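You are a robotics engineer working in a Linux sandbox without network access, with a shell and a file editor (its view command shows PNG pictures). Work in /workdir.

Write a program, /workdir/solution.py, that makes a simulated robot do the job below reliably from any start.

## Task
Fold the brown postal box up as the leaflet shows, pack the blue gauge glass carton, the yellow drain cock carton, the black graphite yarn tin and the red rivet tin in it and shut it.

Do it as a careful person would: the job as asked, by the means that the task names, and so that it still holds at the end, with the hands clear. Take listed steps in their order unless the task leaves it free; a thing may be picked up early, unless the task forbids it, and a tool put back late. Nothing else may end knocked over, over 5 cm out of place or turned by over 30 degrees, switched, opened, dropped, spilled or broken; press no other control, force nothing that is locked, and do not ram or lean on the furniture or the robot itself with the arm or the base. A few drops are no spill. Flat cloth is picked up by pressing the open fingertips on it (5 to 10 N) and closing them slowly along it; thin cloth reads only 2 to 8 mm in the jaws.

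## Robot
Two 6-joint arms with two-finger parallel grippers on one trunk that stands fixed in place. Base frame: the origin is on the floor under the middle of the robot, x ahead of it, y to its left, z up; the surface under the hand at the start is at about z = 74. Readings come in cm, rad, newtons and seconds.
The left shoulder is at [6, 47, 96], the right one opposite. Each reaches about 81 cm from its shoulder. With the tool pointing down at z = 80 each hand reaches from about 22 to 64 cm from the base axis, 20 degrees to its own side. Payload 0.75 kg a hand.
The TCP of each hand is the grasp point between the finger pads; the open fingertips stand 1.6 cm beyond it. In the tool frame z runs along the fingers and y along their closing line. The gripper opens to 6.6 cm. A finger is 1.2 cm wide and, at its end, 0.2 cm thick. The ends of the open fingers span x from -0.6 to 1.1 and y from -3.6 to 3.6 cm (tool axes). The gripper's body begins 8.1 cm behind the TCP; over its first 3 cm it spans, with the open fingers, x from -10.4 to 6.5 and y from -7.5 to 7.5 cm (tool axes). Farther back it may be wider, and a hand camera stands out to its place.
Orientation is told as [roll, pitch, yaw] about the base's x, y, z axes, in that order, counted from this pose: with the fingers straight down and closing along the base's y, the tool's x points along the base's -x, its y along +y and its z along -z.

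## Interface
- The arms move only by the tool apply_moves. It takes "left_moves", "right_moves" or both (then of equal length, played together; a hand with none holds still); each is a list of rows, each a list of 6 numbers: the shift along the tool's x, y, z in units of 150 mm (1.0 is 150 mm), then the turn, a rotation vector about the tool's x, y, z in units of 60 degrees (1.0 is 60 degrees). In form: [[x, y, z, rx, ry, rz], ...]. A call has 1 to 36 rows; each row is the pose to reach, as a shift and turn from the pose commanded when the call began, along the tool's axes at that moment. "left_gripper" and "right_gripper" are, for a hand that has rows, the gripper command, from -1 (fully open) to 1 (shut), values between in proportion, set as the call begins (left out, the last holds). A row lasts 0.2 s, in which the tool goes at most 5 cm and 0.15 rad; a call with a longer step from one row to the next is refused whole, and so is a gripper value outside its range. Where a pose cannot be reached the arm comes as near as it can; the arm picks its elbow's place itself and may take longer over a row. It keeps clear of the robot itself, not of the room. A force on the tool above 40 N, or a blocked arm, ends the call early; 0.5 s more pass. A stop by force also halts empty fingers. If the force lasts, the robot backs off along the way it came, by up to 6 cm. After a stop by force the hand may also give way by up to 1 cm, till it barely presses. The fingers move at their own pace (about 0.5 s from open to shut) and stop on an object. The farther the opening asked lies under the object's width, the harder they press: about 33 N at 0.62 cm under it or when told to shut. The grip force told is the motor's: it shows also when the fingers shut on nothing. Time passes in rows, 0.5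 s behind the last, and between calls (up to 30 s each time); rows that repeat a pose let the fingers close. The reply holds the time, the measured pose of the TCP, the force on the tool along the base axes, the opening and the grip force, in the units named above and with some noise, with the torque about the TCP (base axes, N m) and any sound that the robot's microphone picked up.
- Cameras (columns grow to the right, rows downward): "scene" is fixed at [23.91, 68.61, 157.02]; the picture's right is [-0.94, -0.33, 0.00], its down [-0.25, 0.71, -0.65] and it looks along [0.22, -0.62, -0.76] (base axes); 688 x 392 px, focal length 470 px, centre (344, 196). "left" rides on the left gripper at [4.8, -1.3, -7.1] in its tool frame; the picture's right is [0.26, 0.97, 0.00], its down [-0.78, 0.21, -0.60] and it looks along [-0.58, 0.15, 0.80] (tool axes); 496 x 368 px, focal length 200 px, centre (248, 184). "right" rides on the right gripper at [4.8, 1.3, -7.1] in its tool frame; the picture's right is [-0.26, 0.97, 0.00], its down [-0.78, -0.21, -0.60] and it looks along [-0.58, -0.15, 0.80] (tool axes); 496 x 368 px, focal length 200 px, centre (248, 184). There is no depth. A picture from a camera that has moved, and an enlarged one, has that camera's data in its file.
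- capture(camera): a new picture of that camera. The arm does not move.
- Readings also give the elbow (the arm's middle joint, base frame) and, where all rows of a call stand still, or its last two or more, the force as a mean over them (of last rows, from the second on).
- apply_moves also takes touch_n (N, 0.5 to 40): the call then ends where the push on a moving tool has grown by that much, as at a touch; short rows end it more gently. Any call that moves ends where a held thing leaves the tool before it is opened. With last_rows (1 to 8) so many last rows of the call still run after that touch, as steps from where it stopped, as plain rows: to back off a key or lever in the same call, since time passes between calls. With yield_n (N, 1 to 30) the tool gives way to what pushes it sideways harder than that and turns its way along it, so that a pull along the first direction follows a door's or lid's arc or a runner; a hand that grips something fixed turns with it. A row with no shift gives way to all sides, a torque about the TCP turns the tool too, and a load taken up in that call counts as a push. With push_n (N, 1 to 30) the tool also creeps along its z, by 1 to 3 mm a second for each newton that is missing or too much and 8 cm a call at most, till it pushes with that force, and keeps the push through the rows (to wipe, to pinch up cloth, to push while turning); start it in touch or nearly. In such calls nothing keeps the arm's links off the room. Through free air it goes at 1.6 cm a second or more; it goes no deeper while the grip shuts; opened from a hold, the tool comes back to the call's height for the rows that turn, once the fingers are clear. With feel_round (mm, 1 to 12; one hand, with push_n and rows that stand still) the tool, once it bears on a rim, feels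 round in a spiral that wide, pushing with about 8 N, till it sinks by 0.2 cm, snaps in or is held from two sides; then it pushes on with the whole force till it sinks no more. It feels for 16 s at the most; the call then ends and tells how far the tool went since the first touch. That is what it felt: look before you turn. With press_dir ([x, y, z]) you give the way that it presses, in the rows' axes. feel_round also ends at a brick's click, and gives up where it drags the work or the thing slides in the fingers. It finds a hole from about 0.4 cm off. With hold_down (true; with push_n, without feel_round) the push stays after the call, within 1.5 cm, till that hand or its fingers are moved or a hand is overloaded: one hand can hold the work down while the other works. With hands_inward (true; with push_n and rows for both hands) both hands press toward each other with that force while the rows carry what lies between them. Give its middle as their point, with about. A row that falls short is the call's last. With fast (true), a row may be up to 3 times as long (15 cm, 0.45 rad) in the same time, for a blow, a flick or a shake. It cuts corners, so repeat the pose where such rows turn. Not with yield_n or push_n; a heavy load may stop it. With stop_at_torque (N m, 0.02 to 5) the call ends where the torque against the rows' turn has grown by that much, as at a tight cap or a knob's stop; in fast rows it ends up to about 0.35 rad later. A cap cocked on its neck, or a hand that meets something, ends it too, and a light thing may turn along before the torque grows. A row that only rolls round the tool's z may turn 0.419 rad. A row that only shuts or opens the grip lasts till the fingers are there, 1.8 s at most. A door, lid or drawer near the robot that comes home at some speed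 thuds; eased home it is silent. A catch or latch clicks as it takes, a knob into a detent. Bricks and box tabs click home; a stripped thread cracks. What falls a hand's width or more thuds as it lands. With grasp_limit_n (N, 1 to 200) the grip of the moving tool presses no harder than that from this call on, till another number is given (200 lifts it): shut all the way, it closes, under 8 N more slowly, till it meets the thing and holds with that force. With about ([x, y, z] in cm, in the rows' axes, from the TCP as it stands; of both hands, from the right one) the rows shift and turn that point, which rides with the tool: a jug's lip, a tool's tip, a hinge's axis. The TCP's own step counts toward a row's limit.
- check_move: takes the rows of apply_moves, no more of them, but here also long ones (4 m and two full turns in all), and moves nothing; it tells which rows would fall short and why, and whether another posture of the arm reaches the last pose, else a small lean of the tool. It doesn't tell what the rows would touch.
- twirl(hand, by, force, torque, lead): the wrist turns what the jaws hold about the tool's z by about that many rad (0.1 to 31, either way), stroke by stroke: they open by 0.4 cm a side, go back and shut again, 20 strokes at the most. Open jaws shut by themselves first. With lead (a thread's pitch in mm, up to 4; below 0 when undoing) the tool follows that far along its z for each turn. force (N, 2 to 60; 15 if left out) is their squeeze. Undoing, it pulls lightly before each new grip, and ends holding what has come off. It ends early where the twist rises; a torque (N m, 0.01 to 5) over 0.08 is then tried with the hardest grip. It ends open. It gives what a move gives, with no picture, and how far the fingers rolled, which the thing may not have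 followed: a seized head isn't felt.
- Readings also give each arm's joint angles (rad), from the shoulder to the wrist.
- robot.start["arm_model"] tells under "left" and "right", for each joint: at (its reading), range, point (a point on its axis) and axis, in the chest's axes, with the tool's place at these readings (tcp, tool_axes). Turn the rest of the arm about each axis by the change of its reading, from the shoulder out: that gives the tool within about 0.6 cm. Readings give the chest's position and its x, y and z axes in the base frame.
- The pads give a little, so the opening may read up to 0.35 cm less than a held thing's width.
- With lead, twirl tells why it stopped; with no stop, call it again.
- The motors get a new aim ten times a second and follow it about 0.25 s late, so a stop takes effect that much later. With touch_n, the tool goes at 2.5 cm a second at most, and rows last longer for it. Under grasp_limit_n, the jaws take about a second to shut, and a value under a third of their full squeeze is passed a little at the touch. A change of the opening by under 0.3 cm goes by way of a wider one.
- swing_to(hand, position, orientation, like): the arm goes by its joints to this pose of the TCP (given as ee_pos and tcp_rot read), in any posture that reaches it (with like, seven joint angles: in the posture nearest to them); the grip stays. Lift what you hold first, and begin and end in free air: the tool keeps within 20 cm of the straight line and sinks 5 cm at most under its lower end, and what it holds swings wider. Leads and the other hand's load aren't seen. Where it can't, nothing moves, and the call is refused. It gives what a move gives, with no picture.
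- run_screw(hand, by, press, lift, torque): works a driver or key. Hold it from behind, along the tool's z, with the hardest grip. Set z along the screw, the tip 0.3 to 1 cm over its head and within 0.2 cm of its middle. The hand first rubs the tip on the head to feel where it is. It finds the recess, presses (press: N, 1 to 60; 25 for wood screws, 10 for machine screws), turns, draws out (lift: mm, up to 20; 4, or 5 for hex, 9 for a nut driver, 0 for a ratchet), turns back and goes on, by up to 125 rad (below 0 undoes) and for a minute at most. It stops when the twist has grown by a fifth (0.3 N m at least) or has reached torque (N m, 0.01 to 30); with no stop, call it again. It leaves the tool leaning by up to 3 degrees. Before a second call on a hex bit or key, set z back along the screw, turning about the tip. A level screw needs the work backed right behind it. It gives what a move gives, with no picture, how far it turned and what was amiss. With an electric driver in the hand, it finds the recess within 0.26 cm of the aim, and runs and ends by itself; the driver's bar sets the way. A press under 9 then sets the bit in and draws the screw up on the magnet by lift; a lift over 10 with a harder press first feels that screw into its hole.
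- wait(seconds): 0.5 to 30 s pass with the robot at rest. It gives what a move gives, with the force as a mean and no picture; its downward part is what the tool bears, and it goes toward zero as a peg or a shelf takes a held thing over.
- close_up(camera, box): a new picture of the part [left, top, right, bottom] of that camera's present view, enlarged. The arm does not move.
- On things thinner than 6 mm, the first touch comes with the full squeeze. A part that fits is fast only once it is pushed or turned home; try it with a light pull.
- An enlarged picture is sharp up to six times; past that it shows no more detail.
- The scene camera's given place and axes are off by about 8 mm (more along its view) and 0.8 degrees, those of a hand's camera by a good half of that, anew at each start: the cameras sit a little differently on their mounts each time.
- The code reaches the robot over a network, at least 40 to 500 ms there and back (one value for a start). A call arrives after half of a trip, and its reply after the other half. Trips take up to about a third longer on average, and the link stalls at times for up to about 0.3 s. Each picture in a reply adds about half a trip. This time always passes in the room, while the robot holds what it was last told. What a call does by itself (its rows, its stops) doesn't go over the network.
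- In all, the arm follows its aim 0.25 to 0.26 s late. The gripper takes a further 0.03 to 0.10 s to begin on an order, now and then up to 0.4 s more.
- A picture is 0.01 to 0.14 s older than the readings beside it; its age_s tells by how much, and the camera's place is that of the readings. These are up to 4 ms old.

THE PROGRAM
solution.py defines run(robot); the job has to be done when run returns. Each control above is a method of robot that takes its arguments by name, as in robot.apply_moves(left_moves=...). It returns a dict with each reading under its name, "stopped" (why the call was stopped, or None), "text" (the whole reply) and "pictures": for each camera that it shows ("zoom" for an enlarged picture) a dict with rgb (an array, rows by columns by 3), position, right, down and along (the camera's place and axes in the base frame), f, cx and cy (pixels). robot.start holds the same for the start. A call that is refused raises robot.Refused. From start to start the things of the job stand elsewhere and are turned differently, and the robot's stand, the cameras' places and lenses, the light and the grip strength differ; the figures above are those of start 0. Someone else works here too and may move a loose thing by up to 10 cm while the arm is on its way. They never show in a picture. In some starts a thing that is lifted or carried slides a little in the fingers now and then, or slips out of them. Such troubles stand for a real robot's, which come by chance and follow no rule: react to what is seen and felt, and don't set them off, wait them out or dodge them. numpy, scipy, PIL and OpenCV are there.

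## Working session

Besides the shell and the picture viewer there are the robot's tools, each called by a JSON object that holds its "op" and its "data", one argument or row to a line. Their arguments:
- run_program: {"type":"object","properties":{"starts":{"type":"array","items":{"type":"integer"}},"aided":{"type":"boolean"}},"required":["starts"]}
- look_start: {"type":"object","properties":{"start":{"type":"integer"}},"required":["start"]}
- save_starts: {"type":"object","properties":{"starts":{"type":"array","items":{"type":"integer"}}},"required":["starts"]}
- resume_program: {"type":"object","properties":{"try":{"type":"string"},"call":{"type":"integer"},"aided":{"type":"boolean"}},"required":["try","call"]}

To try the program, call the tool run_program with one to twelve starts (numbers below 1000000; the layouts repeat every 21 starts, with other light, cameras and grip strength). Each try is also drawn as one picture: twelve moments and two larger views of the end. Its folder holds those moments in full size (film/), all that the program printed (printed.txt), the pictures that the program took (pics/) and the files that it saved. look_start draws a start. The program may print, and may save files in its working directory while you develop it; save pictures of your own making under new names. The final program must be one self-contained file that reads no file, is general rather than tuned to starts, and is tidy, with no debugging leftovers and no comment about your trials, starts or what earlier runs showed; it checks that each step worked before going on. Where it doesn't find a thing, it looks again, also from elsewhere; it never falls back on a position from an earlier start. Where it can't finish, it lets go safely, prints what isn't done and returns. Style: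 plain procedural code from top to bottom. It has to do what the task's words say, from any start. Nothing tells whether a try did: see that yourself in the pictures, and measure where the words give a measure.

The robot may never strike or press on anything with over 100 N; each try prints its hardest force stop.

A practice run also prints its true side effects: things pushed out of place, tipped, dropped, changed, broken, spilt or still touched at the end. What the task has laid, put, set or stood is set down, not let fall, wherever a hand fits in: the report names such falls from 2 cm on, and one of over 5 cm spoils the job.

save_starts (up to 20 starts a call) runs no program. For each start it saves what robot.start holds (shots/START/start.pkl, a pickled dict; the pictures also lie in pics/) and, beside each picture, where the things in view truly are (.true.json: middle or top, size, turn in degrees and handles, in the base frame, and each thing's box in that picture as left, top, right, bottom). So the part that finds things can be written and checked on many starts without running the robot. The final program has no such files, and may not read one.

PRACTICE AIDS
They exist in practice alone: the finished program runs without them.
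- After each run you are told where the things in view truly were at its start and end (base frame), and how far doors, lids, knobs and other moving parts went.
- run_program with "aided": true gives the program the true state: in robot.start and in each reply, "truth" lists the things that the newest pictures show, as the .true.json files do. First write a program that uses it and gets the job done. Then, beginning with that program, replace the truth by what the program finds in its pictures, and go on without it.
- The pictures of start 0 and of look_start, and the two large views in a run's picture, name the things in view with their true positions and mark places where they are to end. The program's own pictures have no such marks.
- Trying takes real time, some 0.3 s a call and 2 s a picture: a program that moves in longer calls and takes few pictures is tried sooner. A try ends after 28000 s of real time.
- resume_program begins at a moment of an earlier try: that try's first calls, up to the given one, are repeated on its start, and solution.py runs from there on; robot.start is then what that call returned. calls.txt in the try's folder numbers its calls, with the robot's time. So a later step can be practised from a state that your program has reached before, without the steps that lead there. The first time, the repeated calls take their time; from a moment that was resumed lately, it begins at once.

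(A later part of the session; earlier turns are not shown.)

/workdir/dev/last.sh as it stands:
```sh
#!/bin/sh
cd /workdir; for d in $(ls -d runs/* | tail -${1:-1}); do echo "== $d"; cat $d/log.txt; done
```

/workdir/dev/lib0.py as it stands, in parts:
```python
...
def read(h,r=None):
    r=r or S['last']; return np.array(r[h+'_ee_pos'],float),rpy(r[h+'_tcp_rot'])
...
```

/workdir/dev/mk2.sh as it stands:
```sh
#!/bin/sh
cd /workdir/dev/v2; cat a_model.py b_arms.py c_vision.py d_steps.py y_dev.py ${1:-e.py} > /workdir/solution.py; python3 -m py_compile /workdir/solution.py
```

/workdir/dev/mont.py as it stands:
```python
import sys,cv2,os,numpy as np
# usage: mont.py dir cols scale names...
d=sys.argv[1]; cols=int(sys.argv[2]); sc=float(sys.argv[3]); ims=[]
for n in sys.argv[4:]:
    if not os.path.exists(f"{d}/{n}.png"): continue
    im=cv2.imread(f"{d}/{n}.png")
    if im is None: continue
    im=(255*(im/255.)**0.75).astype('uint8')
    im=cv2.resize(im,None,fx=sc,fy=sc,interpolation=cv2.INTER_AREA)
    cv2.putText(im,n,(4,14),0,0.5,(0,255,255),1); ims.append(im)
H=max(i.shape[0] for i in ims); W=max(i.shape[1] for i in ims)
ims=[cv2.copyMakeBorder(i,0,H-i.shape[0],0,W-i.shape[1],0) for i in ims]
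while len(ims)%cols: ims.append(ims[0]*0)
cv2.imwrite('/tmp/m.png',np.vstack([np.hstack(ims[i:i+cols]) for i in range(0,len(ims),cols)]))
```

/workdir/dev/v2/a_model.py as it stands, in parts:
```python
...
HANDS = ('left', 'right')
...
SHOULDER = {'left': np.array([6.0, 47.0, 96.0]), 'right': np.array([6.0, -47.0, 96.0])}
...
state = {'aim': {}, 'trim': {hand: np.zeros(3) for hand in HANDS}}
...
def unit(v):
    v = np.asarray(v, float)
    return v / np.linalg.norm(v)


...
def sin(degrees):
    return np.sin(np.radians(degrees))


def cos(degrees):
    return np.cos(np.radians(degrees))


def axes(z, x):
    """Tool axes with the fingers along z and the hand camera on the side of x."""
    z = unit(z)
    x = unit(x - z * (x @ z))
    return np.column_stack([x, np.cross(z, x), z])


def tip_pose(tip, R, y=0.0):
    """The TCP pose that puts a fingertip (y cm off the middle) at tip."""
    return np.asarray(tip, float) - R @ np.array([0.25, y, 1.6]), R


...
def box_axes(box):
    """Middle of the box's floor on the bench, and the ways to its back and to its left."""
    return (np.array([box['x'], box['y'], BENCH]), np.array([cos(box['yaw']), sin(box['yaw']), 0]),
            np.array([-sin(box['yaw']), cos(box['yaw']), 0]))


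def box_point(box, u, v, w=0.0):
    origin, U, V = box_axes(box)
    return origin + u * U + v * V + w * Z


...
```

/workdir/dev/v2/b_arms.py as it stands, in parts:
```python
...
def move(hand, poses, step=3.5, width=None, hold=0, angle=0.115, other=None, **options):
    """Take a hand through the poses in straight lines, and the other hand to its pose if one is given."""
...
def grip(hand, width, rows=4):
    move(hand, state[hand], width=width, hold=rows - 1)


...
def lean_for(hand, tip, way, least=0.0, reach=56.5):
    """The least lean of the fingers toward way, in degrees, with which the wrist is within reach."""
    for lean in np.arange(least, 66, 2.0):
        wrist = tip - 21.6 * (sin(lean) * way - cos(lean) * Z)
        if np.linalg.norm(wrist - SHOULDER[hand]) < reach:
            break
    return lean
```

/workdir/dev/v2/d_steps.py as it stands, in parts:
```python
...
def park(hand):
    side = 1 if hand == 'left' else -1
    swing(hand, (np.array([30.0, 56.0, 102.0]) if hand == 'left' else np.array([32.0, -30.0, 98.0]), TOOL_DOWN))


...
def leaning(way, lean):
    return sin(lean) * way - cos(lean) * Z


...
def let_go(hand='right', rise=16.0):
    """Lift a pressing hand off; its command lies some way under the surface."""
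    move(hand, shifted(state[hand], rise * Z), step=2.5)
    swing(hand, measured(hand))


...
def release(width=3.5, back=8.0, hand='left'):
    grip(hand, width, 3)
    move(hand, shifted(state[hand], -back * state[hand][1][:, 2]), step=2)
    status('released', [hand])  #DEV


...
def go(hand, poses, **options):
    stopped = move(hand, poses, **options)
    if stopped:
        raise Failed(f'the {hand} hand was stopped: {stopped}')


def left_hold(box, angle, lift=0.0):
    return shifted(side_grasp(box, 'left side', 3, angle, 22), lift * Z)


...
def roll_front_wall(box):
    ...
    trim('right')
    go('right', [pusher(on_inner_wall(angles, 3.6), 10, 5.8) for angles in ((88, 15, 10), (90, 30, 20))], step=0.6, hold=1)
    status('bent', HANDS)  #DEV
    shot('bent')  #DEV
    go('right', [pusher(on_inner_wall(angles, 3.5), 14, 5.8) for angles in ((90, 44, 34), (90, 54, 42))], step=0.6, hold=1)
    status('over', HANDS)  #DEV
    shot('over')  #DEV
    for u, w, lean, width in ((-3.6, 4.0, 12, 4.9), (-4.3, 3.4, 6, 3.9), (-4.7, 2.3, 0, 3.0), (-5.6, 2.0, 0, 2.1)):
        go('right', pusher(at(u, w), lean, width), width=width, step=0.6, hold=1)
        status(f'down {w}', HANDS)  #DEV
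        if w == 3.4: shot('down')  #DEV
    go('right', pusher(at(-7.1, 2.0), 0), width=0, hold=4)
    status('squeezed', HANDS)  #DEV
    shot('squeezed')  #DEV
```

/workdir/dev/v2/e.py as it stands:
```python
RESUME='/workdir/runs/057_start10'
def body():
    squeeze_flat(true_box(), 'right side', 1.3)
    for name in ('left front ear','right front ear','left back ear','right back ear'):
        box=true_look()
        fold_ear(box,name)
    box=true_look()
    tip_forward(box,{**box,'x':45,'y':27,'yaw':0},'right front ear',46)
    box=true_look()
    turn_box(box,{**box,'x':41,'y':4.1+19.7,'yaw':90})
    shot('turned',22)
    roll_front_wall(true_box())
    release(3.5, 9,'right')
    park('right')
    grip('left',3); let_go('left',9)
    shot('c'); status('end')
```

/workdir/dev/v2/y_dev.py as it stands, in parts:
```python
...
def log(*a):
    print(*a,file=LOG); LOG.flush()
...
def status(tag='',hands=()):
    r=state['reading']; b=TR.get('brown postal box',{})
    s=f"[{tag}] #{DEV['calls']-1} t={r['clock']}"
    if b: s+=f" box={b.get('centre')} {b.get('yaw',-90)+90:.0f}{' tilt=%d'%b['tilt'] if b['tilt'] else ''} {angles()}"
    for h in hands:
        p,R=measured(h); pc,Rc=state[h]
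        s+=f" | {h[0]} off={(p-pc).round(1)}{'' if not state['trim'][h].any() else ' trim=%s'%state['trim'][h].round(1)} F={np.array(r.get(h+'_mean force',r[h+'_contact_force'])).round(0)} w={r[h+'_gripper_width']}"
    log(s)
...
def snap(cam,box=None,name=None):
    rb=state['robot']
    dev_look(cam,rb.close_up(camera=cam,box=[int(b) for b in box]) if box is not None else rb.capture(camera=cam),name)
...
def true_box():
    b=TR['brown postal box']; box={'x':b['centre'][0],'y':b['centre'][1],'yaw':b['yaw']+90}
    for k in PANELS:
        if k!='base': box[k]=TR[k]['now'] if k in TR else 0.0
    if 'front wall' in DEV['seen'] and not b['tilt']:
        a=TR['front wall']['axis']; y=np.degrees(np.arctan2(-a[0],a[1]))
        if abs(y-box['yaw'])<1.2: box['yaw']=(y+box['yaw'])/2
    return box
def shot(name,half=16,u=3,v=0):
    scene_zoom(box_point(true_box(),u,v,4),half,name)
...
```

```bash
cd /workdir; sh dev/last.sh | grep -v -E "^  text \['stops|^\[around|ear 152" | cut -c1-230
```

```text
== runs/058_start10
resumed 159.5 159.5
[astride] #93 t=164.1 box=[37.5, 31.2, 74.1] 1 ls=69 rs=71 | l off=[0.  0.  0.1] F=[-0.  0. 13.] w=6.62
[leant] #95 t=168.2 box=[38.2, 30.7, 74.1] 1 ls=69 rs=90 | l off=[ 0.8 -0.4  0.1] F=[-7.  6. 31.] w=6.37
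[squeezed 5.5] #96 t=169.8 box=[38.2, 30.7, 74.1] 1 ls=69 rs=100 | l off=[ 0.7 -0.7  0.1] F=[-4.  1. 28.] w=5.34
[squeezed 4.5] #97 t=171.5 box=[38.2, 30.7, 74.1] 1 ls=69 rs=111 | l off=[ 0.7 -0.9  0.1] F=[-4.  0. 29.] w=4.3
[squeezed 3.4] #98 t=173.2 box=[38.2, 30.7, 74.1] 1 ls=69 rs=122 | l off=[ 0.7 -1.1  0.1] F=[-1. -2. 28.] w=3.27
[squeezed 2.4] #99 t=175.1 box=[38.2, 30.7, 74.1] 1 ls=69 rs=136 rbe=-6 | l off=[ 0.6 -1.5  0.1] F=[-5. -5. 25.] w=2.24
[squeezed 1.3] #100 t=177.0 box=[38.2, 30.7, 74.1] 1 ls=69 rs=144 rbe=-15 | l off=[ 0.7 -1.9  0.4] F=[-6. -4. 30.] w=1.6
  !! short left [-0.25 -0.05 -1.83] 0deg goal [37.86 23.06 85.33] #104
[flattened] #105 t=182.6 box=[37.9, 32.3, 74.1] 0 ls=69 rs=81 rfe=-2 rbe=-2 | l off=[0.1 0.  0. ] F=[-1. -0.  0.] w=6.63
[released] #113 t=206.6 box=[38.3, 32.6, 74.2] 2 ls=70 rs=81 lfe=80 rfe=-2 rbe=-2 | l off=[-0.1 -0.  -0.1] F=[ 1.  0. -7.] w=2.48
[released] #121 t=230.7 box=[38.7, 32.2, 74.2] -1 ls=70 rs=81 lfe=80 rfe=78 rbe=-2 | l off=[-0.  -0.1 -0.2] F=[ 0. -0. -8.] w=2.49
[released] #129 t=257.4 box=[38.3, 32.3, 74.1] -2 ls=70 rs=81 lfe=80 rfe=78 lbe=79 rbe=-2 | l off=[-0.1  0.1 -0.4] F=[-1.  0. -6.] w=2.5
[released] #137 t=284.0 box=[37.4, 32.2, 74.2] 2 ls=70 rs=82 lfe=79 rfe=78 lbe=79 rbe=78 | l off=[-0.1 -0.  -0.3] F=[ 0. -1. -7.] w=2.49
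[placed] #141 t=292.7 box=[42.9, 28.2, 74.3] 10 tilt=1 ls=70 rs=87 lfe=79 rfe=98 lbe=79 rbe=78 | l off=[-0.1 -0.  -0.3] F=[-8.  6.  2.] w=0.18
[half] #142 t=294.9 box=[42.5, 28.0, 77.4] 10 tilt=21 ls=70 rs=92 lfe=79 rfe=96 lbe=79 rbe=78 fw=16 wt=4 iw=2 | l off=[ 0.2 -0.  -0. ] F=[ 6. -8. -4.] w=0.19
[tipped] #143 t=297.1 box=[40.7, 27.6, 79.7] 8 tilt=44 ls=70 rs=92 lfe=79 rfe=96 lbe=79 rbe=78 fw=41 wt=3 | l off=[-0.1 -0.3  0.1] F=[ 0. -3.  7.] w=0.19
[released] #147 t=303.9 box=[43.2, 28.4, 74.2] 9 ls=70 rs=80 lfe=79 rfe=78 lbe=79 rbe=78 fw=17 | l off=[-0.1  0.  -0.4] F=[ 1. -0. -8.] w=2.47
[turned] #151 t=316.9 box=[40.9, 24.0, 74.1] 90 ls=73 rs=80 lfe=79 lbe=79 rbe=78 fw=17 | l off=[0.2 0.1 0.1] F=[-7.  6.  7.] w=0.19
[first] #155 t=323.3 box=[41.0, 23.9, 74.1] 90 ls=73 lfe=79 rfe=78 lbe=79 fw=17 | l off=[0.2 0.  0. ] F=[-5.  5.  6.] w=0.19 | r off=[ 0.3 -0.1 -0.1] trim=[0.2 0.1 0.1] F=[-12. -21.   4.] w=0.0
[up] #156 t=326.1 box=[41.1, 24.2, 74.1] 91 ls=73 lfe=79 rfe=78 lbe=79 fw=38 wt=6 iw=5 | l off=[0.3 0.1 0. ] F=[-4.  5.  6.] w=0.2 | r off=[ 0.7 -0.5 -0.4] trim=[0.2 0.1 0.1] F=[11. 15. -5.] w=0.0
[open] #157 t=327.7 box=[41.2, 24.3, 74.1] 92 ls=73 lfe=79 rfe=78 lbe=79 fw=41 wt=7 iw=6 | l off=[0.3 0.1 0. ] F=[-5.  5.  8.] w=0.2 | r off=[ 0.7 -0.6 -0.1] trim=[0.2 0.1 0.1] F=[ 2.  0. -6.] w=5.79
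  !! short right [ 1.54 -0.64  0.91] 2deg goal [35.65  2.67 82.54] #158
[dragged] #158 t=331.0 box=[41.9, 16.6, 74.1] 93 ls=76 lfe=81 rfe=82 lbe=79 fw=63 wt=12 iw=11 | l off=[1.  0.9 0.1] F=[-5. 16. 13.] w=0.2 | r off=[ 1.5 -0.6  0.9] trim=[0.2 0.1 0.1] F=[10. 10.  2.] w=5.78
[held] #160 t=334.9 box=[38.2, 15.6, 74.1] 93 ls=91 lfe=89 rfe=86 lbe=79 fw=77 wt=8 iw=8 | l off=[0.7 0.  0.1] F=[-4.  9. 18.] w=0.2 | r off=[ 0.7 -0.3  0.4] trim=[0.2 0.1 0.1] F=[ 8. 12.  1.] w=5.79
[bent] #162 t=338.2 box=[38.3, 15.6, 74.1] 93 ls=91 lfe=108 rfe=98 lbe=79 fw=91 wt=37 iw=12 | l off=[ 0.7 -0.   0. ] F=[-4. 10. 21.] w=0.2 | r off=[-0.1 -0.1 -0.4] trim=[-0.5  0.4 -0.3] F=[ -9. -20.   4.] w=5.76
[over] #164 t=340.8 box=[38.3, 15.6, 74.1] 93 ls=91 lfe=105 rfe=102 lbe=79 fw=91 wt=69 iw=18 | l off=[ 0.8 -0.   0. ] F=[-3. 10. 21.] w=0.2 | r off=[0.1 0.3 0.3] trim=[-0.5  0.4 -0.3] F=[ -5. -15.   8.] w=5.79
[down 4.0] #166 t=342.5 box=[38.3, 15.6, 74.1] 93 ls=91 lfe=90 rfe=94 lbe=79 fw=90 wt=94 iw=15 | l off=[ 0.8 -0.   0. ] F=[-4.  8. 21.] w=0.2 | r off=[-0.1  0.3 -0.1] trim=[-0.5  0.4 -0.3] F=[4. 6. 6.] w=4.92
[down 3.4] #167 t=343.7 box=[38.3, 15.6, 74.1] 93 ls=91 lfe=90 rfe=90 lbe=79 fw=90 wt=98 iw=19 | l off=[ 0.8 -0.1  0. ] F=[-3.  8. 16.] w=0.2 | r off=[-0.2  0.4  0. ] trim=[-0.5  0.4 -0.3] F=[ -7. -14.   7.] w=3.95
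  !! STOP right #169 stopped in row 3 (right hand): the held thing left the tool; the commanded pose is now the measured 
  text ['stopped in row 3 (right hand): the held thing left the tool; the commanded pose is now the measured one']
```

```bash
cd /workdir; rm -f /tmp/m.png; python3 dev/mont.py runs/058_start10 3 0.62 flat turned held bent over down; tail -8 runs/058_start10/calls.txt
```

```text
162 338.2 s apply_moves
163 338.5 s close_up
164 340.8 s apply_moves
165 341.1 s close_up
166 342.5 s apply_moves
167 343.7 s apply_moves
168 343.9 s close_up
169 345.3 s apply_moves
```

View /tmp/m.png

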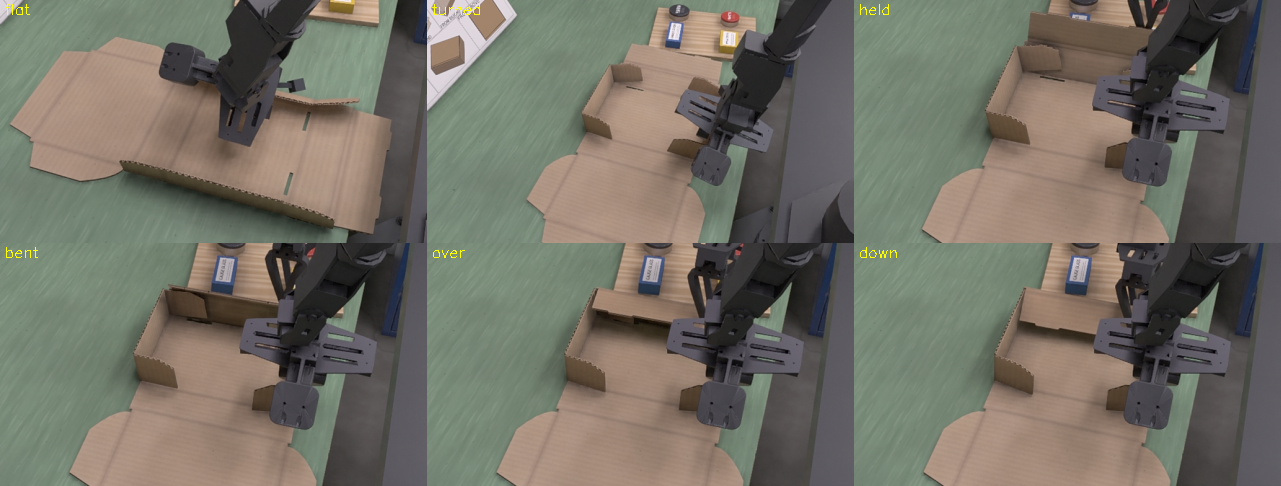

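```bash
cd /workdir/dev/v2; python3 - <<'E'
s=open('d_steps.py').read()
s=s.replace('''def left_hold(''','''def shove(hand, pose, **options):
    """Go to a pose with card between the jaws that is not meant to stay there."""
    for _ in range(3):
        stopped = move(hand, pose, **options)
        if not stopped or 'left the tool' not in stopped:
            return stopped


def left_hold(''')
s=s.replace("""        go('right', pusher(at(u, w), lean, width), width=width, step=0.6, hold=1)""","""        shove('right', pusher(at(u, w), lean, width), width=width, step=0.6, hold=1)""")
s=s.replace("""    go('right', pusher(at(-7.1, 2.0), 0), width=0, hold=4)""","""    shove('right', pusher(at(-7.1, 2.0), 0), width=0, hold=4)""")
open('d_steps.py','w').write(s)
open('e.py','w').write('''RESUME='/workdir/runs/058_start10'
def body():
    box=true_box(); _,U,V=box_axes(box)
    def pusher(tip, lean, width=0.0):
        R = axes(leaning(U, lean_for('right', tip - width / 2 * U, U, least=lean, reach=57)), V)
        return tip_pose(tip, R, np.sign(R[:, 1] @ U) * (width / 2 + 0.2))
    def at(u, w):
        return box_point(box, u, 5.5, w)
    for u, w, lean, width in ((-4.7, 2.3, 0, 3.0), (-5.6, 2.0, 0, 2.1)):
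        shove('right', pusher(at(u, w), lean, width), width=width, step=0.6, hold=1)
        status(f'down {w}', HANDS)  #DEV
    shove('right', pusher(at(-7.1, 2.0), 0), width=0, hold=4)
    status('squeezed', HANDS); log(state['right'][1][:,2])
    shot('squeezed')
    release(3.5, 9,'right')
    park('right')
    grip('left',3); let_go('left',9)
    shot('c'); status('end')
''')
E
sh /workdir/dev/mk2.sh
```

```text
(no output)
```

{"op": "resume_program", "data": {
  "try": "058_start10",
  "call": 167,
  "aided": true
}}

```text
start 10: the program ran to its end; ended at 363 s after 14 calls; force stops 0; side effects: none; picture: runs/059_start10/film.png
truly, at the start (base frame, cm): brown postal box middle [42.6, 28.2, 74.1], turned -63.0 degrees; blue gauge glass carton middle [43.2, -1.3, 76.0], turned -82.0 degrees; brown postal box inside top [42.8, 28.2, 74.3], turned -63.0 degrees; yellow drain cock carton middle [31.6, -2.5, 76.0], turned -82.0 degrees; black graphite yarn tin middle [44.5, -10.4, 75.9], turned -82.0 degrees; red rivet tin middle [32.9, -11.6, 75.9], turned -82.0 degrees; order board middle [37.6, -5.9, 74.5], turned -82.0 degrees; brown postal box front wall middle [33.6, 23.6, 74.1], turned to -0.0 degrees (shut 90.0, open 0.0); brown postal box wall top middle [31.2, 22.3, 74.1], turned to -0.0 degrees (shut 90.0, open 0.0); brown postal box inner wall middle [28.8, 21.1, 74.1], turned to -0.0 degrees (shut 90.0, open 0.0); brown postal box right front ear middle [39.2, 12.3, 74.1], turned to -0.0 degrees (shut 90.0, open 0.0); brown postal box right side middle [48.3, 17.0, 74.1], turned to 0.0 degrees (shut 90.0, open 0.0); brown postal box left front ear middle [27.8, 34.7, 74.1], turned to -0.0 degrees (shut 90.0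, open 0.0); brown postal box left side middle [36.9, 39.4, 74.1], turned to 0.0 degrees (shut 90.0, open 0.0); brown postal box back wall middle [51.6, 32.7, 74.1], turned to -0.0 degrees (shut 90.0, open 0.0); brown postal box right back ear middle [57.2, 21.5, 74.1], turned to 0.0 degrees (shut 90.0, open 0.0)
truly, at the end (base frame, cm): brown postal box middle [38.4, 15.4, 74.1], turned 3.0 degrees; blue gauge glass carton middle [43.2, -1.3, 76.0], turned -82.0 degrees; brown postal box inside top [38.4, 15.6, 74.3], turned 3.0 degrees; yellow drain cock carton middle [31.6, -2.5, 76.0], turned -82.0 degrees; black graphite yarn tin middle [44.5, -10.4, 75.9], turned -82.0 degrees; red rivet tin middle [32.9, -11.6, 75.9], turned -82.0 degrees; brown postal box left back ear middle [29.5, 22.9, 77.3], turned to 75.7 degrees (shut 90.0, open 0.0); brown postal box left side middle [27.5, 14.8, 76.4], turned to 70.1 degrees (shut 90.0, open 0.0); brown postal box left front ear middle [30.6, 7.1, 77.4], turned to 79.6 degrees (shut 90.0, open 0.0); brown postal box back wall middle [37.9, 25.5, 74.2], turned to 0.1 degrees (shut 90.0, open 0.0); brown postal box inner wall middle [38.9, 6.8, 80.1], turned to 33.1 degrees (shut 90.0, open 0.0); brown postal box left lid wing middle [25.8, 34.7, 74.2], turned to 0.2 degrees (shut 90.0, open 0.0); brown postal box front wall middle [39.0, 6.3, 76.0], turned to 51.5 degrees (shut 90.0, open 0.0); brown postal box wall top middle [39.0, 4.9, 78.2], turned to 55.9 degrees (shut 90.0, open 0.0); brown postal box right back ear middle [45.9, 23.8, 76.9], turned to 77.6 degrees (shut 90.0, open 0.0); brown postal box lid middle [37.3, 35.0, 74.2], turned to -0.1 degrees (shut 90.0, open 0.0)
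truly, parts that move: brown postal box front wall turns from 90 (shut) to 0 (open) degrees: -0 at the start, -0 to 91.3 on the way, 51.5 at the end; brown postal box wall top turns from 90 (shut) to 0 (open) degrees: -0 at the start, -0.1 to 98.2 on the way, 55.9 at the end; brown postal box inner wall turns from 90 (shut) to 0 (open) degrees: -0 at the start, -0 to 63.8 on the way, 33.1 at the end; brown postal box right front ear turns from 90 (shut) to 0 (open) degrees: -0 at the start, -16 to 146.6 on the way, 80.5 at the end; brown postal box right side turns from 90 (shut) to 0 (open) degrees: 0 at the start, 0 to 144.3 on the way, 80.2 at the end; brown postal box left front ear turns from 90 (shut) to 0 (open) degrees: -0 at the start, -1.8 to 150.1 on the way, 79.6 at the end; brown postal box left side turns from 90 (shut) to 0 (open) degrees: 0 at the start, 0 to 91.7 on the way, 70.1 at the end; brown postal box back wall turns from 90 (shut) to 0 (open) degrees: -0 at the start, -1.2 to 0.3 on the way, 0.1 at the end
```

```bash
cd /workdir; sh dev/last.sh | grep -v -E "^  text \['stops|^\[around|ear 152" | cut -c1-230
```

```text
== runs/059_start10
resumed 343.7 343.7
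  !! STOP right #168 stopped in row 3 (right hand): the held thing left the tool; the commanded pose is now the measured 
  text ['stopped in row 3 (right hand): the held thing left the tool; the commanded pose is now the measured one']
[down 2.3] #169 t=346.8 box=[38.4, 15.7, 74.1] 94 ls=91 lfe=90 rfe=90 lbe=79 fw=90 wt=96 iw=41 | l off=[ 0.9 -0.1  0. ] F=[-3. 10. 19.] w=0.17 | r off=[0.1 0.  0.5] trim=[-0.5  0.4 -0.3] F=[10. 12.  0.] w=3.07
  !! STOP right #170 stopped in row 2 (right hand): the held thing left the tool; the commanded pose is now the measured 
  text ['stopped in row 2 (right hand): the held thing left the tool; the commanded pose is now the measured one']
  !! STOP right #171 stopped in row 2 (right hand): the held thing left the tool; the commanded pose is now the measured 
  !! STOP right #172 stopped in row 2 (right hand): the held thing left the tool; the commanded pose is now the measured 
[down 2.0] #172 t=350.5 box=[38.4, 15.6, 74.1] 94 ls=91 lfe=90 rfe=90 lbe=79 fw=88 wt=97 iw=54 | l off=[ 0.9 -0.2  0. ] F=[-4.  8. 20.] w=0.17 | r off=[0. 0. 0.] trim=[-0.5  0.4 -0.3] F=[-3. -4.  3.] w=2.42
[squeezed] #173 t=352.2 box=[38.4, 15.5, 74.2] 93 ls=91 lfe=90 rfe=90 lbe=79 fw=89 wt=96 iw=64 | l off=[ 0.9 -0.2  0. ] F=[-3.  7. 18.] w=0.17 | r off=[0.1 0.2 0.3] trim=[-0.5  0.4 -0.3] F=[13. 21. -6.] w=1.81
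[-0.01  0.28 -0.96]
[released] #176 t=355.8 box=[38.4, 15.4, 74.1] 93 ls=90 lfe=88 rfe=80 lbe=79 fw=52 wt=56 iw=33 | r off=[-0.4  0.6  0.6] trim=[-0.5  0.4 -0.3] F=[ 8. 15. -4.] w=3.55
[end] #181 t=362.1 box=[38.4, 15.4, 74.1] 93 ls=70 lfe=80 lbe=76 rbe=78 fw=52 wt=56 iw=33
```

```bash
cd /workdir/dev/v2; python3 - <<'E'
open('e.py','w').write('''RESUME='/workdir/runs/058_start10'
def body():
    box=true_box(); _,U,V=box_axes(box)
    def pusher(tip, lean, width=0.0, slant=12):
        for l in np.arange(lean,40,1.0):
            z=unit(sin(l)*U-sin(slant)*V-cos(l)*cos(slant)*Z)
            if np.linalg.norm(tip-width/2*U-21.6*z-SHOULDER['right'])<57.3: break
        R = axes(z, V)
        return tip_pose(tip, R, np.sign(R[:, 1] @ U) * (width / 2 + 0.2))
    def at(u, w):
        return box_point(box, u, 5.5, w)
    for u, w, lean, width in ((-4.1, 2.4, 0, 4.6), (-4.7, 1.5, 0, 4.0), (-5.4, 1.0, 0, 4.0)):
        shove('right', pusher(at(u, w), lean, width), width=width, step=0.6, hold=1)
        status(f'down {w} {state["right"][1][:,2]}', HANDS)  #DEV
    shove('right', pusher(at(-7.1, 0.9), 0), width=0, hold=4)
    status('squeezed', HANDS); log(state['right'][1][:,2], state['reading']['right_grip_force'])
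    shot('squeezed'); snap('right',None,'rc')
    for dz in (0.4,0.8,0):
        shove('right', pusher(at(-7.1, 0.9+dz), 0), width=0, hold=2)
        status('wiggle', HANDS)
    release(3.5, 9,'right')
    park('right')
    grip('left',3); let_go('left',9)
    shot('c'); status('end')
''')
E
sh /workdir/dev/mk2.sh
```

```text
(no output)
```

{"op": "resume_program", "data": {
  "try": "058_start10",
  "call": 167,
  "aided": true
}}

```text
start 10: the program ran to its end; ended at 367 s after 17 calls; force stops 0; side effects: none; picture: runs/060_start10/film.png
truly, at the start (base frame, cm): brown postal box middle [42.6, 28.2, 74.1], turned -63.0 degrees; blue gauge glass carton middle [43.2, -1.3, 76.0], turned -82.0 degrees; brown postal box inside top [42.8, 28.2, 74.3], turned -63.0 degrees; yellow drain cock carton middle [31.6, -2.5, 76.0], turned -82.0 degrees; black graphite yarn tin middle [44.5, -10.4, 75.9], turned -82.0 degrees; red rivet tin middle [32.9, -11.6, 75.9], turned -82.0 degrees; order board middle [37.6, -5.9, 74.5], turned -82.0 degrees; brown postal box front wall middle [33.6, 23.6, 74.1], turned to -0.0 degrees (shut 90.0, open 0.0); brown postal box wall top middle [31.2, 22.3, 74.1], turned to -0.0 degrees (shut 90.0, open 0.0); brown postal box inner wall middle [28.8, 21.1, 74.1], turned to -0.0 degrees (shut 90.0, open 0.0); brown postal box right front ear middle [39.2, 12.3, 74.1], turned to -0.0 degrees (shut 90.0, open 0.0); brown postal box right side middle [48.3, 17.0, 74.1], turned to 0.0 degrees (shut 90.0, open 0.0); brown postal box left front ear middle [27.8, 34.7, 74.1], turned to -0.0 degrees (shut 90.0, open 0.0); brown postal box left side middle [36.9, 39.4, 74.1], turned to 0.0 degrees (shut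 90.0, open 0.0); brown postal box back wall middle [51.6, 32.7, 74.1], turned to -0.0 degrees (shut 90.0, open 0.0); brown postal box right back ear middle [57.2, 21.5, 74.1], turned to 0.0 degrees (shut 90.0, open 0.0)
truly, at the end (base frame, cm): brown postal box middle [38.4, 15.3, 74.1], turned 3.0 degrees; blue gauge glass carton middle [43.2, -1.3, 76.0], turned -82.0 degrees; brown postal box inside top [38.4, 15.4, 74.3], turned 3.0 degrees; yellow drain cock carton middle [31.6, -2.5, 76.0], turned -82.0 degrees; black graphite yarn tin middle [44.5, -10.4, 75.9], turned -82.0 degrees; red rivet tin middle [32.9, -11.6, 75.9], turned -82.0 degrees; brown postal box left back ear middle [29.4, 23.0, 77.3], turned to 72.3 degrees (shut 90.0, open 0.0); brown postal box left side middle [27.4, 14.7, 76.4], turned to 69.8 degrees (shut 90.0, open 0.0); brown postal box left front ear middle [30.5, 7.0, 77.4], turned to 79.6 degrees (shut 90.0, open 0.0); brown postal box back wall middle [37.9, 25.3, 74.2], turned to 0.1 degrees (shut 90.0, open 0.0); brown postal box inner wall middle [38.8, 6.8, 79.9], turned to 37.2 degrees (shut 90.0, open 0.0); brown postal box left lid wing middle [25.9, 34.6, 74.2], turned to 0.2 degrees (shut 90.0, open 0.0); brown postal box front wall middle [38.9, 6.1, 76.0], turned to 51.6 degrees (shut 90.0, open 0.0); brown postal box wall top middle [38.9, 4.8, 78.3], turned to 56.6 degrees (shut 90.0, open 0.0); brown postal box right back ear middle [45.9, 23.6, 76.9], turned to 77.6 degrees (shut 90.0, open 0.0); brown postal box lid middle [37.4, 34.9, 74.2], turned to -0.2 degrees (shut 90.0, open 0.0)
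truly, parts that move: brown postal box front wall turns from 90 (shut) to 0 (open) degrees: -0 at the start, -0 to 90.5 on the way, 51.6 at the end; brown postal box wall top turns from 90 (shut) to 0 (open) degrees: -0 at the start, -0 to 98.6 on the way, 56.6 at the end; brown postal box inner wall turns from 90 (shut) to 0 (open) degrees: -0 at the start, -0 to 68.6 on the way, 37.2 at the end; brown postal box right front ear turns from 90 (shut) to 0 (open) degrees: -0 at the start, -0 to -0 on the way, -0 at the end; brown postal box right side turns from 90 (shut) to 0 (open) degrees: 0 at the start, 0 to 90.3 on the way, 81.3 at the end; brown postal box left front ear turns from 90 (shut) to 0 (open) degrees: -0 at the start, -0 to 90 on the way, 79.6 at the end; brown postal box left side turns from 90 (shut) to 0 (open) degrees: 0 at the start, 0 to 91 on the way, 69.8 at the end; brown postal box back wall turns from 90 (shut) to 0 (open) degrees: -0 at the start, -0 to 0.2 on the way, 0.1 at the end
```

```bash
cd /workdir; sh dev/last.sh | grep -v -E "^  text \['stops|^\[around|ear 152" | cut -c1-250
```

```text
== runs/060_start10
resumed 343.7 343.7
[down 2.4 [ 0.2   0.17 -0.97]] #168 t=345.4 box=[38.3, 15.5, 74.1] 93 ls=91 rs=90 lfe=90 lbe=79 rbe=78 fw=90 wt=99 iw=24 | l off=[ 0.8 -0.1  0.1] F=[-3.  9. 20.] w=0.17 | r off=[-0.4  0.8  0.3] trim=[-0.5  0.4 -0.3] F=[ -7. -17.   7.] w=4.64
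  !! STOP right #169 stopped in row 3 (right hand): the held thing left the tool; the commanded pose is now the measured 
  text ['stopped in row 3 (right hand): the held thing left the tool; the commanded pose is now the measured one']
[down 1.5 [ 0.2   0.15 -0.97]] #170 t=348.3 box=[38.3, 15.4, 74.1] 93 ls=91 rs=90 lfe=90 lbe=79 rbe=78 fw=90 wt=98 iw=37 | l off=[ 0.8 -0.1  0.1] F=[-3.  7. 17.] w=0.16 | r off=[-0.6  0.8  0.5] trim=[-0.5  0.4 -0.3] F=[ 5. 14. -5.] w=4.0
  !! short right [-0.7   1.19  0.95] 2deg goal [33.12  7.56 76.37] #171
[down 1.0 [ 0.2   0.12 -0.97]] #171 t=349.7 box=[38.2, 15.2, 74.1] 92 ls=91 rs=90 lfe=90 lbe=79 rbe=78 fw=90 wt=98 iw=39 | l off=[ 0.7 -0.3  0. ] F=[-1.  6. 19.] w=0.16 | r off=[-0.7  1.2  0.9] trim=[-0.5  0.4 -0.3] F=[ 0.  1. -0.] w=4.0
[squeezed] #172 t=351.5 box=[38.4, 15.5, 74.1] 93 ls=91 rs=90 lfe=90 lbe=79 rbe=78 fw=89 wt=96 iw=63 | l off=[ 0.9 -0.2  0. ] F=[-4.  8. 21.] w=0.17 | r off=[-0.2  0.4  0.7] trim=[-0.5  0.4 -0.3] F=[2. 6. 3.] w=2.04
[ 0.2   0.13 -0.97] 33.1
[wiggle] #175 t=353.6 box=[38.4, 15.5, 74.1] 93 ls=91 rs=90 lbe=79 rbe=78 fw=89 wt=95 iw=65 | l off=[ 0.9 -0.3  0. ] F=[-4.  7. 17.] w=0.17 | r off=[-0.2  0.3  0.3] trim=[-0.5  0.4 -0.3] F=[10. 22. -5.] w=2.02
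[wiggle] #176 t=355.0 box=[38.4, 15.3, 74.2] 93 ls=91 rs=90 lbe=79 rbe=78 fw=89 wt=93 iw=68 | l off=[ 0.8 -0.3  0. ] F=[-4.  7. 17.] w=0.17 | r off=[-0.3  0.2 -0.1] trim=[-0.5  0.4 -0.3] F=[ 12.  27. -12.] w=2.01
[wiggle] #177 t=356.4 box=[38.4, 15.3, 74.2] 93 ls=91 rs=90 lbe=79 rbe=78 fw=89 wt=92 iw=69 | l off=[ 0.8 -0.3  0. ] F=[-2.  6. 18.] w=0.17 | r off=[-0.3  0.2  0.8] trim=[-0.5  0.4 -0.3] F=[-2. -5. -0.] w=1.97
[released] #179 t=359.8 box=[38.4, 15.3, 74.1] 93 ls=91 rs=81 lbe=79 rbe=78 fw=52 wt=57 iw=37 | r off=[-0.4  0.7  0.8] trim=[-0.5  0.4 -0.3] F=[10. 21. -4.] w=3.47
[end] #184 t=366.2 box=[38.4, 15.3, 74.1] 93 ls=70 rs=81 lfe=80 lbe=72 rbe=78 fw=52 wt=57 iw=37
```

```bash
cd /workdir; ls; ls dev dev/v2; wc -l dev/v2/*; cat dev/mk2.sh; cat dev/last.sh; ls runs | tail -5; ls runs/060_start10
```

```text
__pycache__
dev
pics
runs
shots
solution.py
start0
dev:
cal
e1.py
e2.py
e3.py
last.sh
lib0.py
mk.sh
mk1.sh
mk2.sh
mont.py
rect.py
v1
v2

dev/v2:
a_model.py
b_arms.py
c_vision.py
d_steps.py
e.py
e_fr.py
e_k.py
e_l.py
off.py
y_dev.py
  148 dev/v2/a_model.py
  197 dev/v2/b_arms.py
  228 dev/v2/c_vision.py
  370 dev/v2/d_steps.py
   24 dev/v2/e.py
   21 dev/v2/e_fr.py
   20 dev/v2/e_k.py
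    7 dev/v2/e_l.py
   15 dev/v2/off.py
   87 dev/v2/y_dev.py
 1117 total
#!/bin/sh
cd /workdir/dev/v2; cat a_model.py b_arms.py c_vision.py d_steps.py y_dev.py ${1:-e.py} > /workdir/solution.py; python3 -m py_compile /workdir/solution.py
#!/bin/sh
cd /workdir; for d in $(ls -d runs/* | tail -${1:-1}); do echo "== $d"; cat $d/log.txt; done
056_start10
057_start10
058_start10
059_start10
060_start10
c.pkl
c.png
calls.txt
film
film.png
log.txt
pics
printed.txt
rc.pkl
rc.png
solution.py
squeezed.pkl
squeezed.png
states.pkl
```

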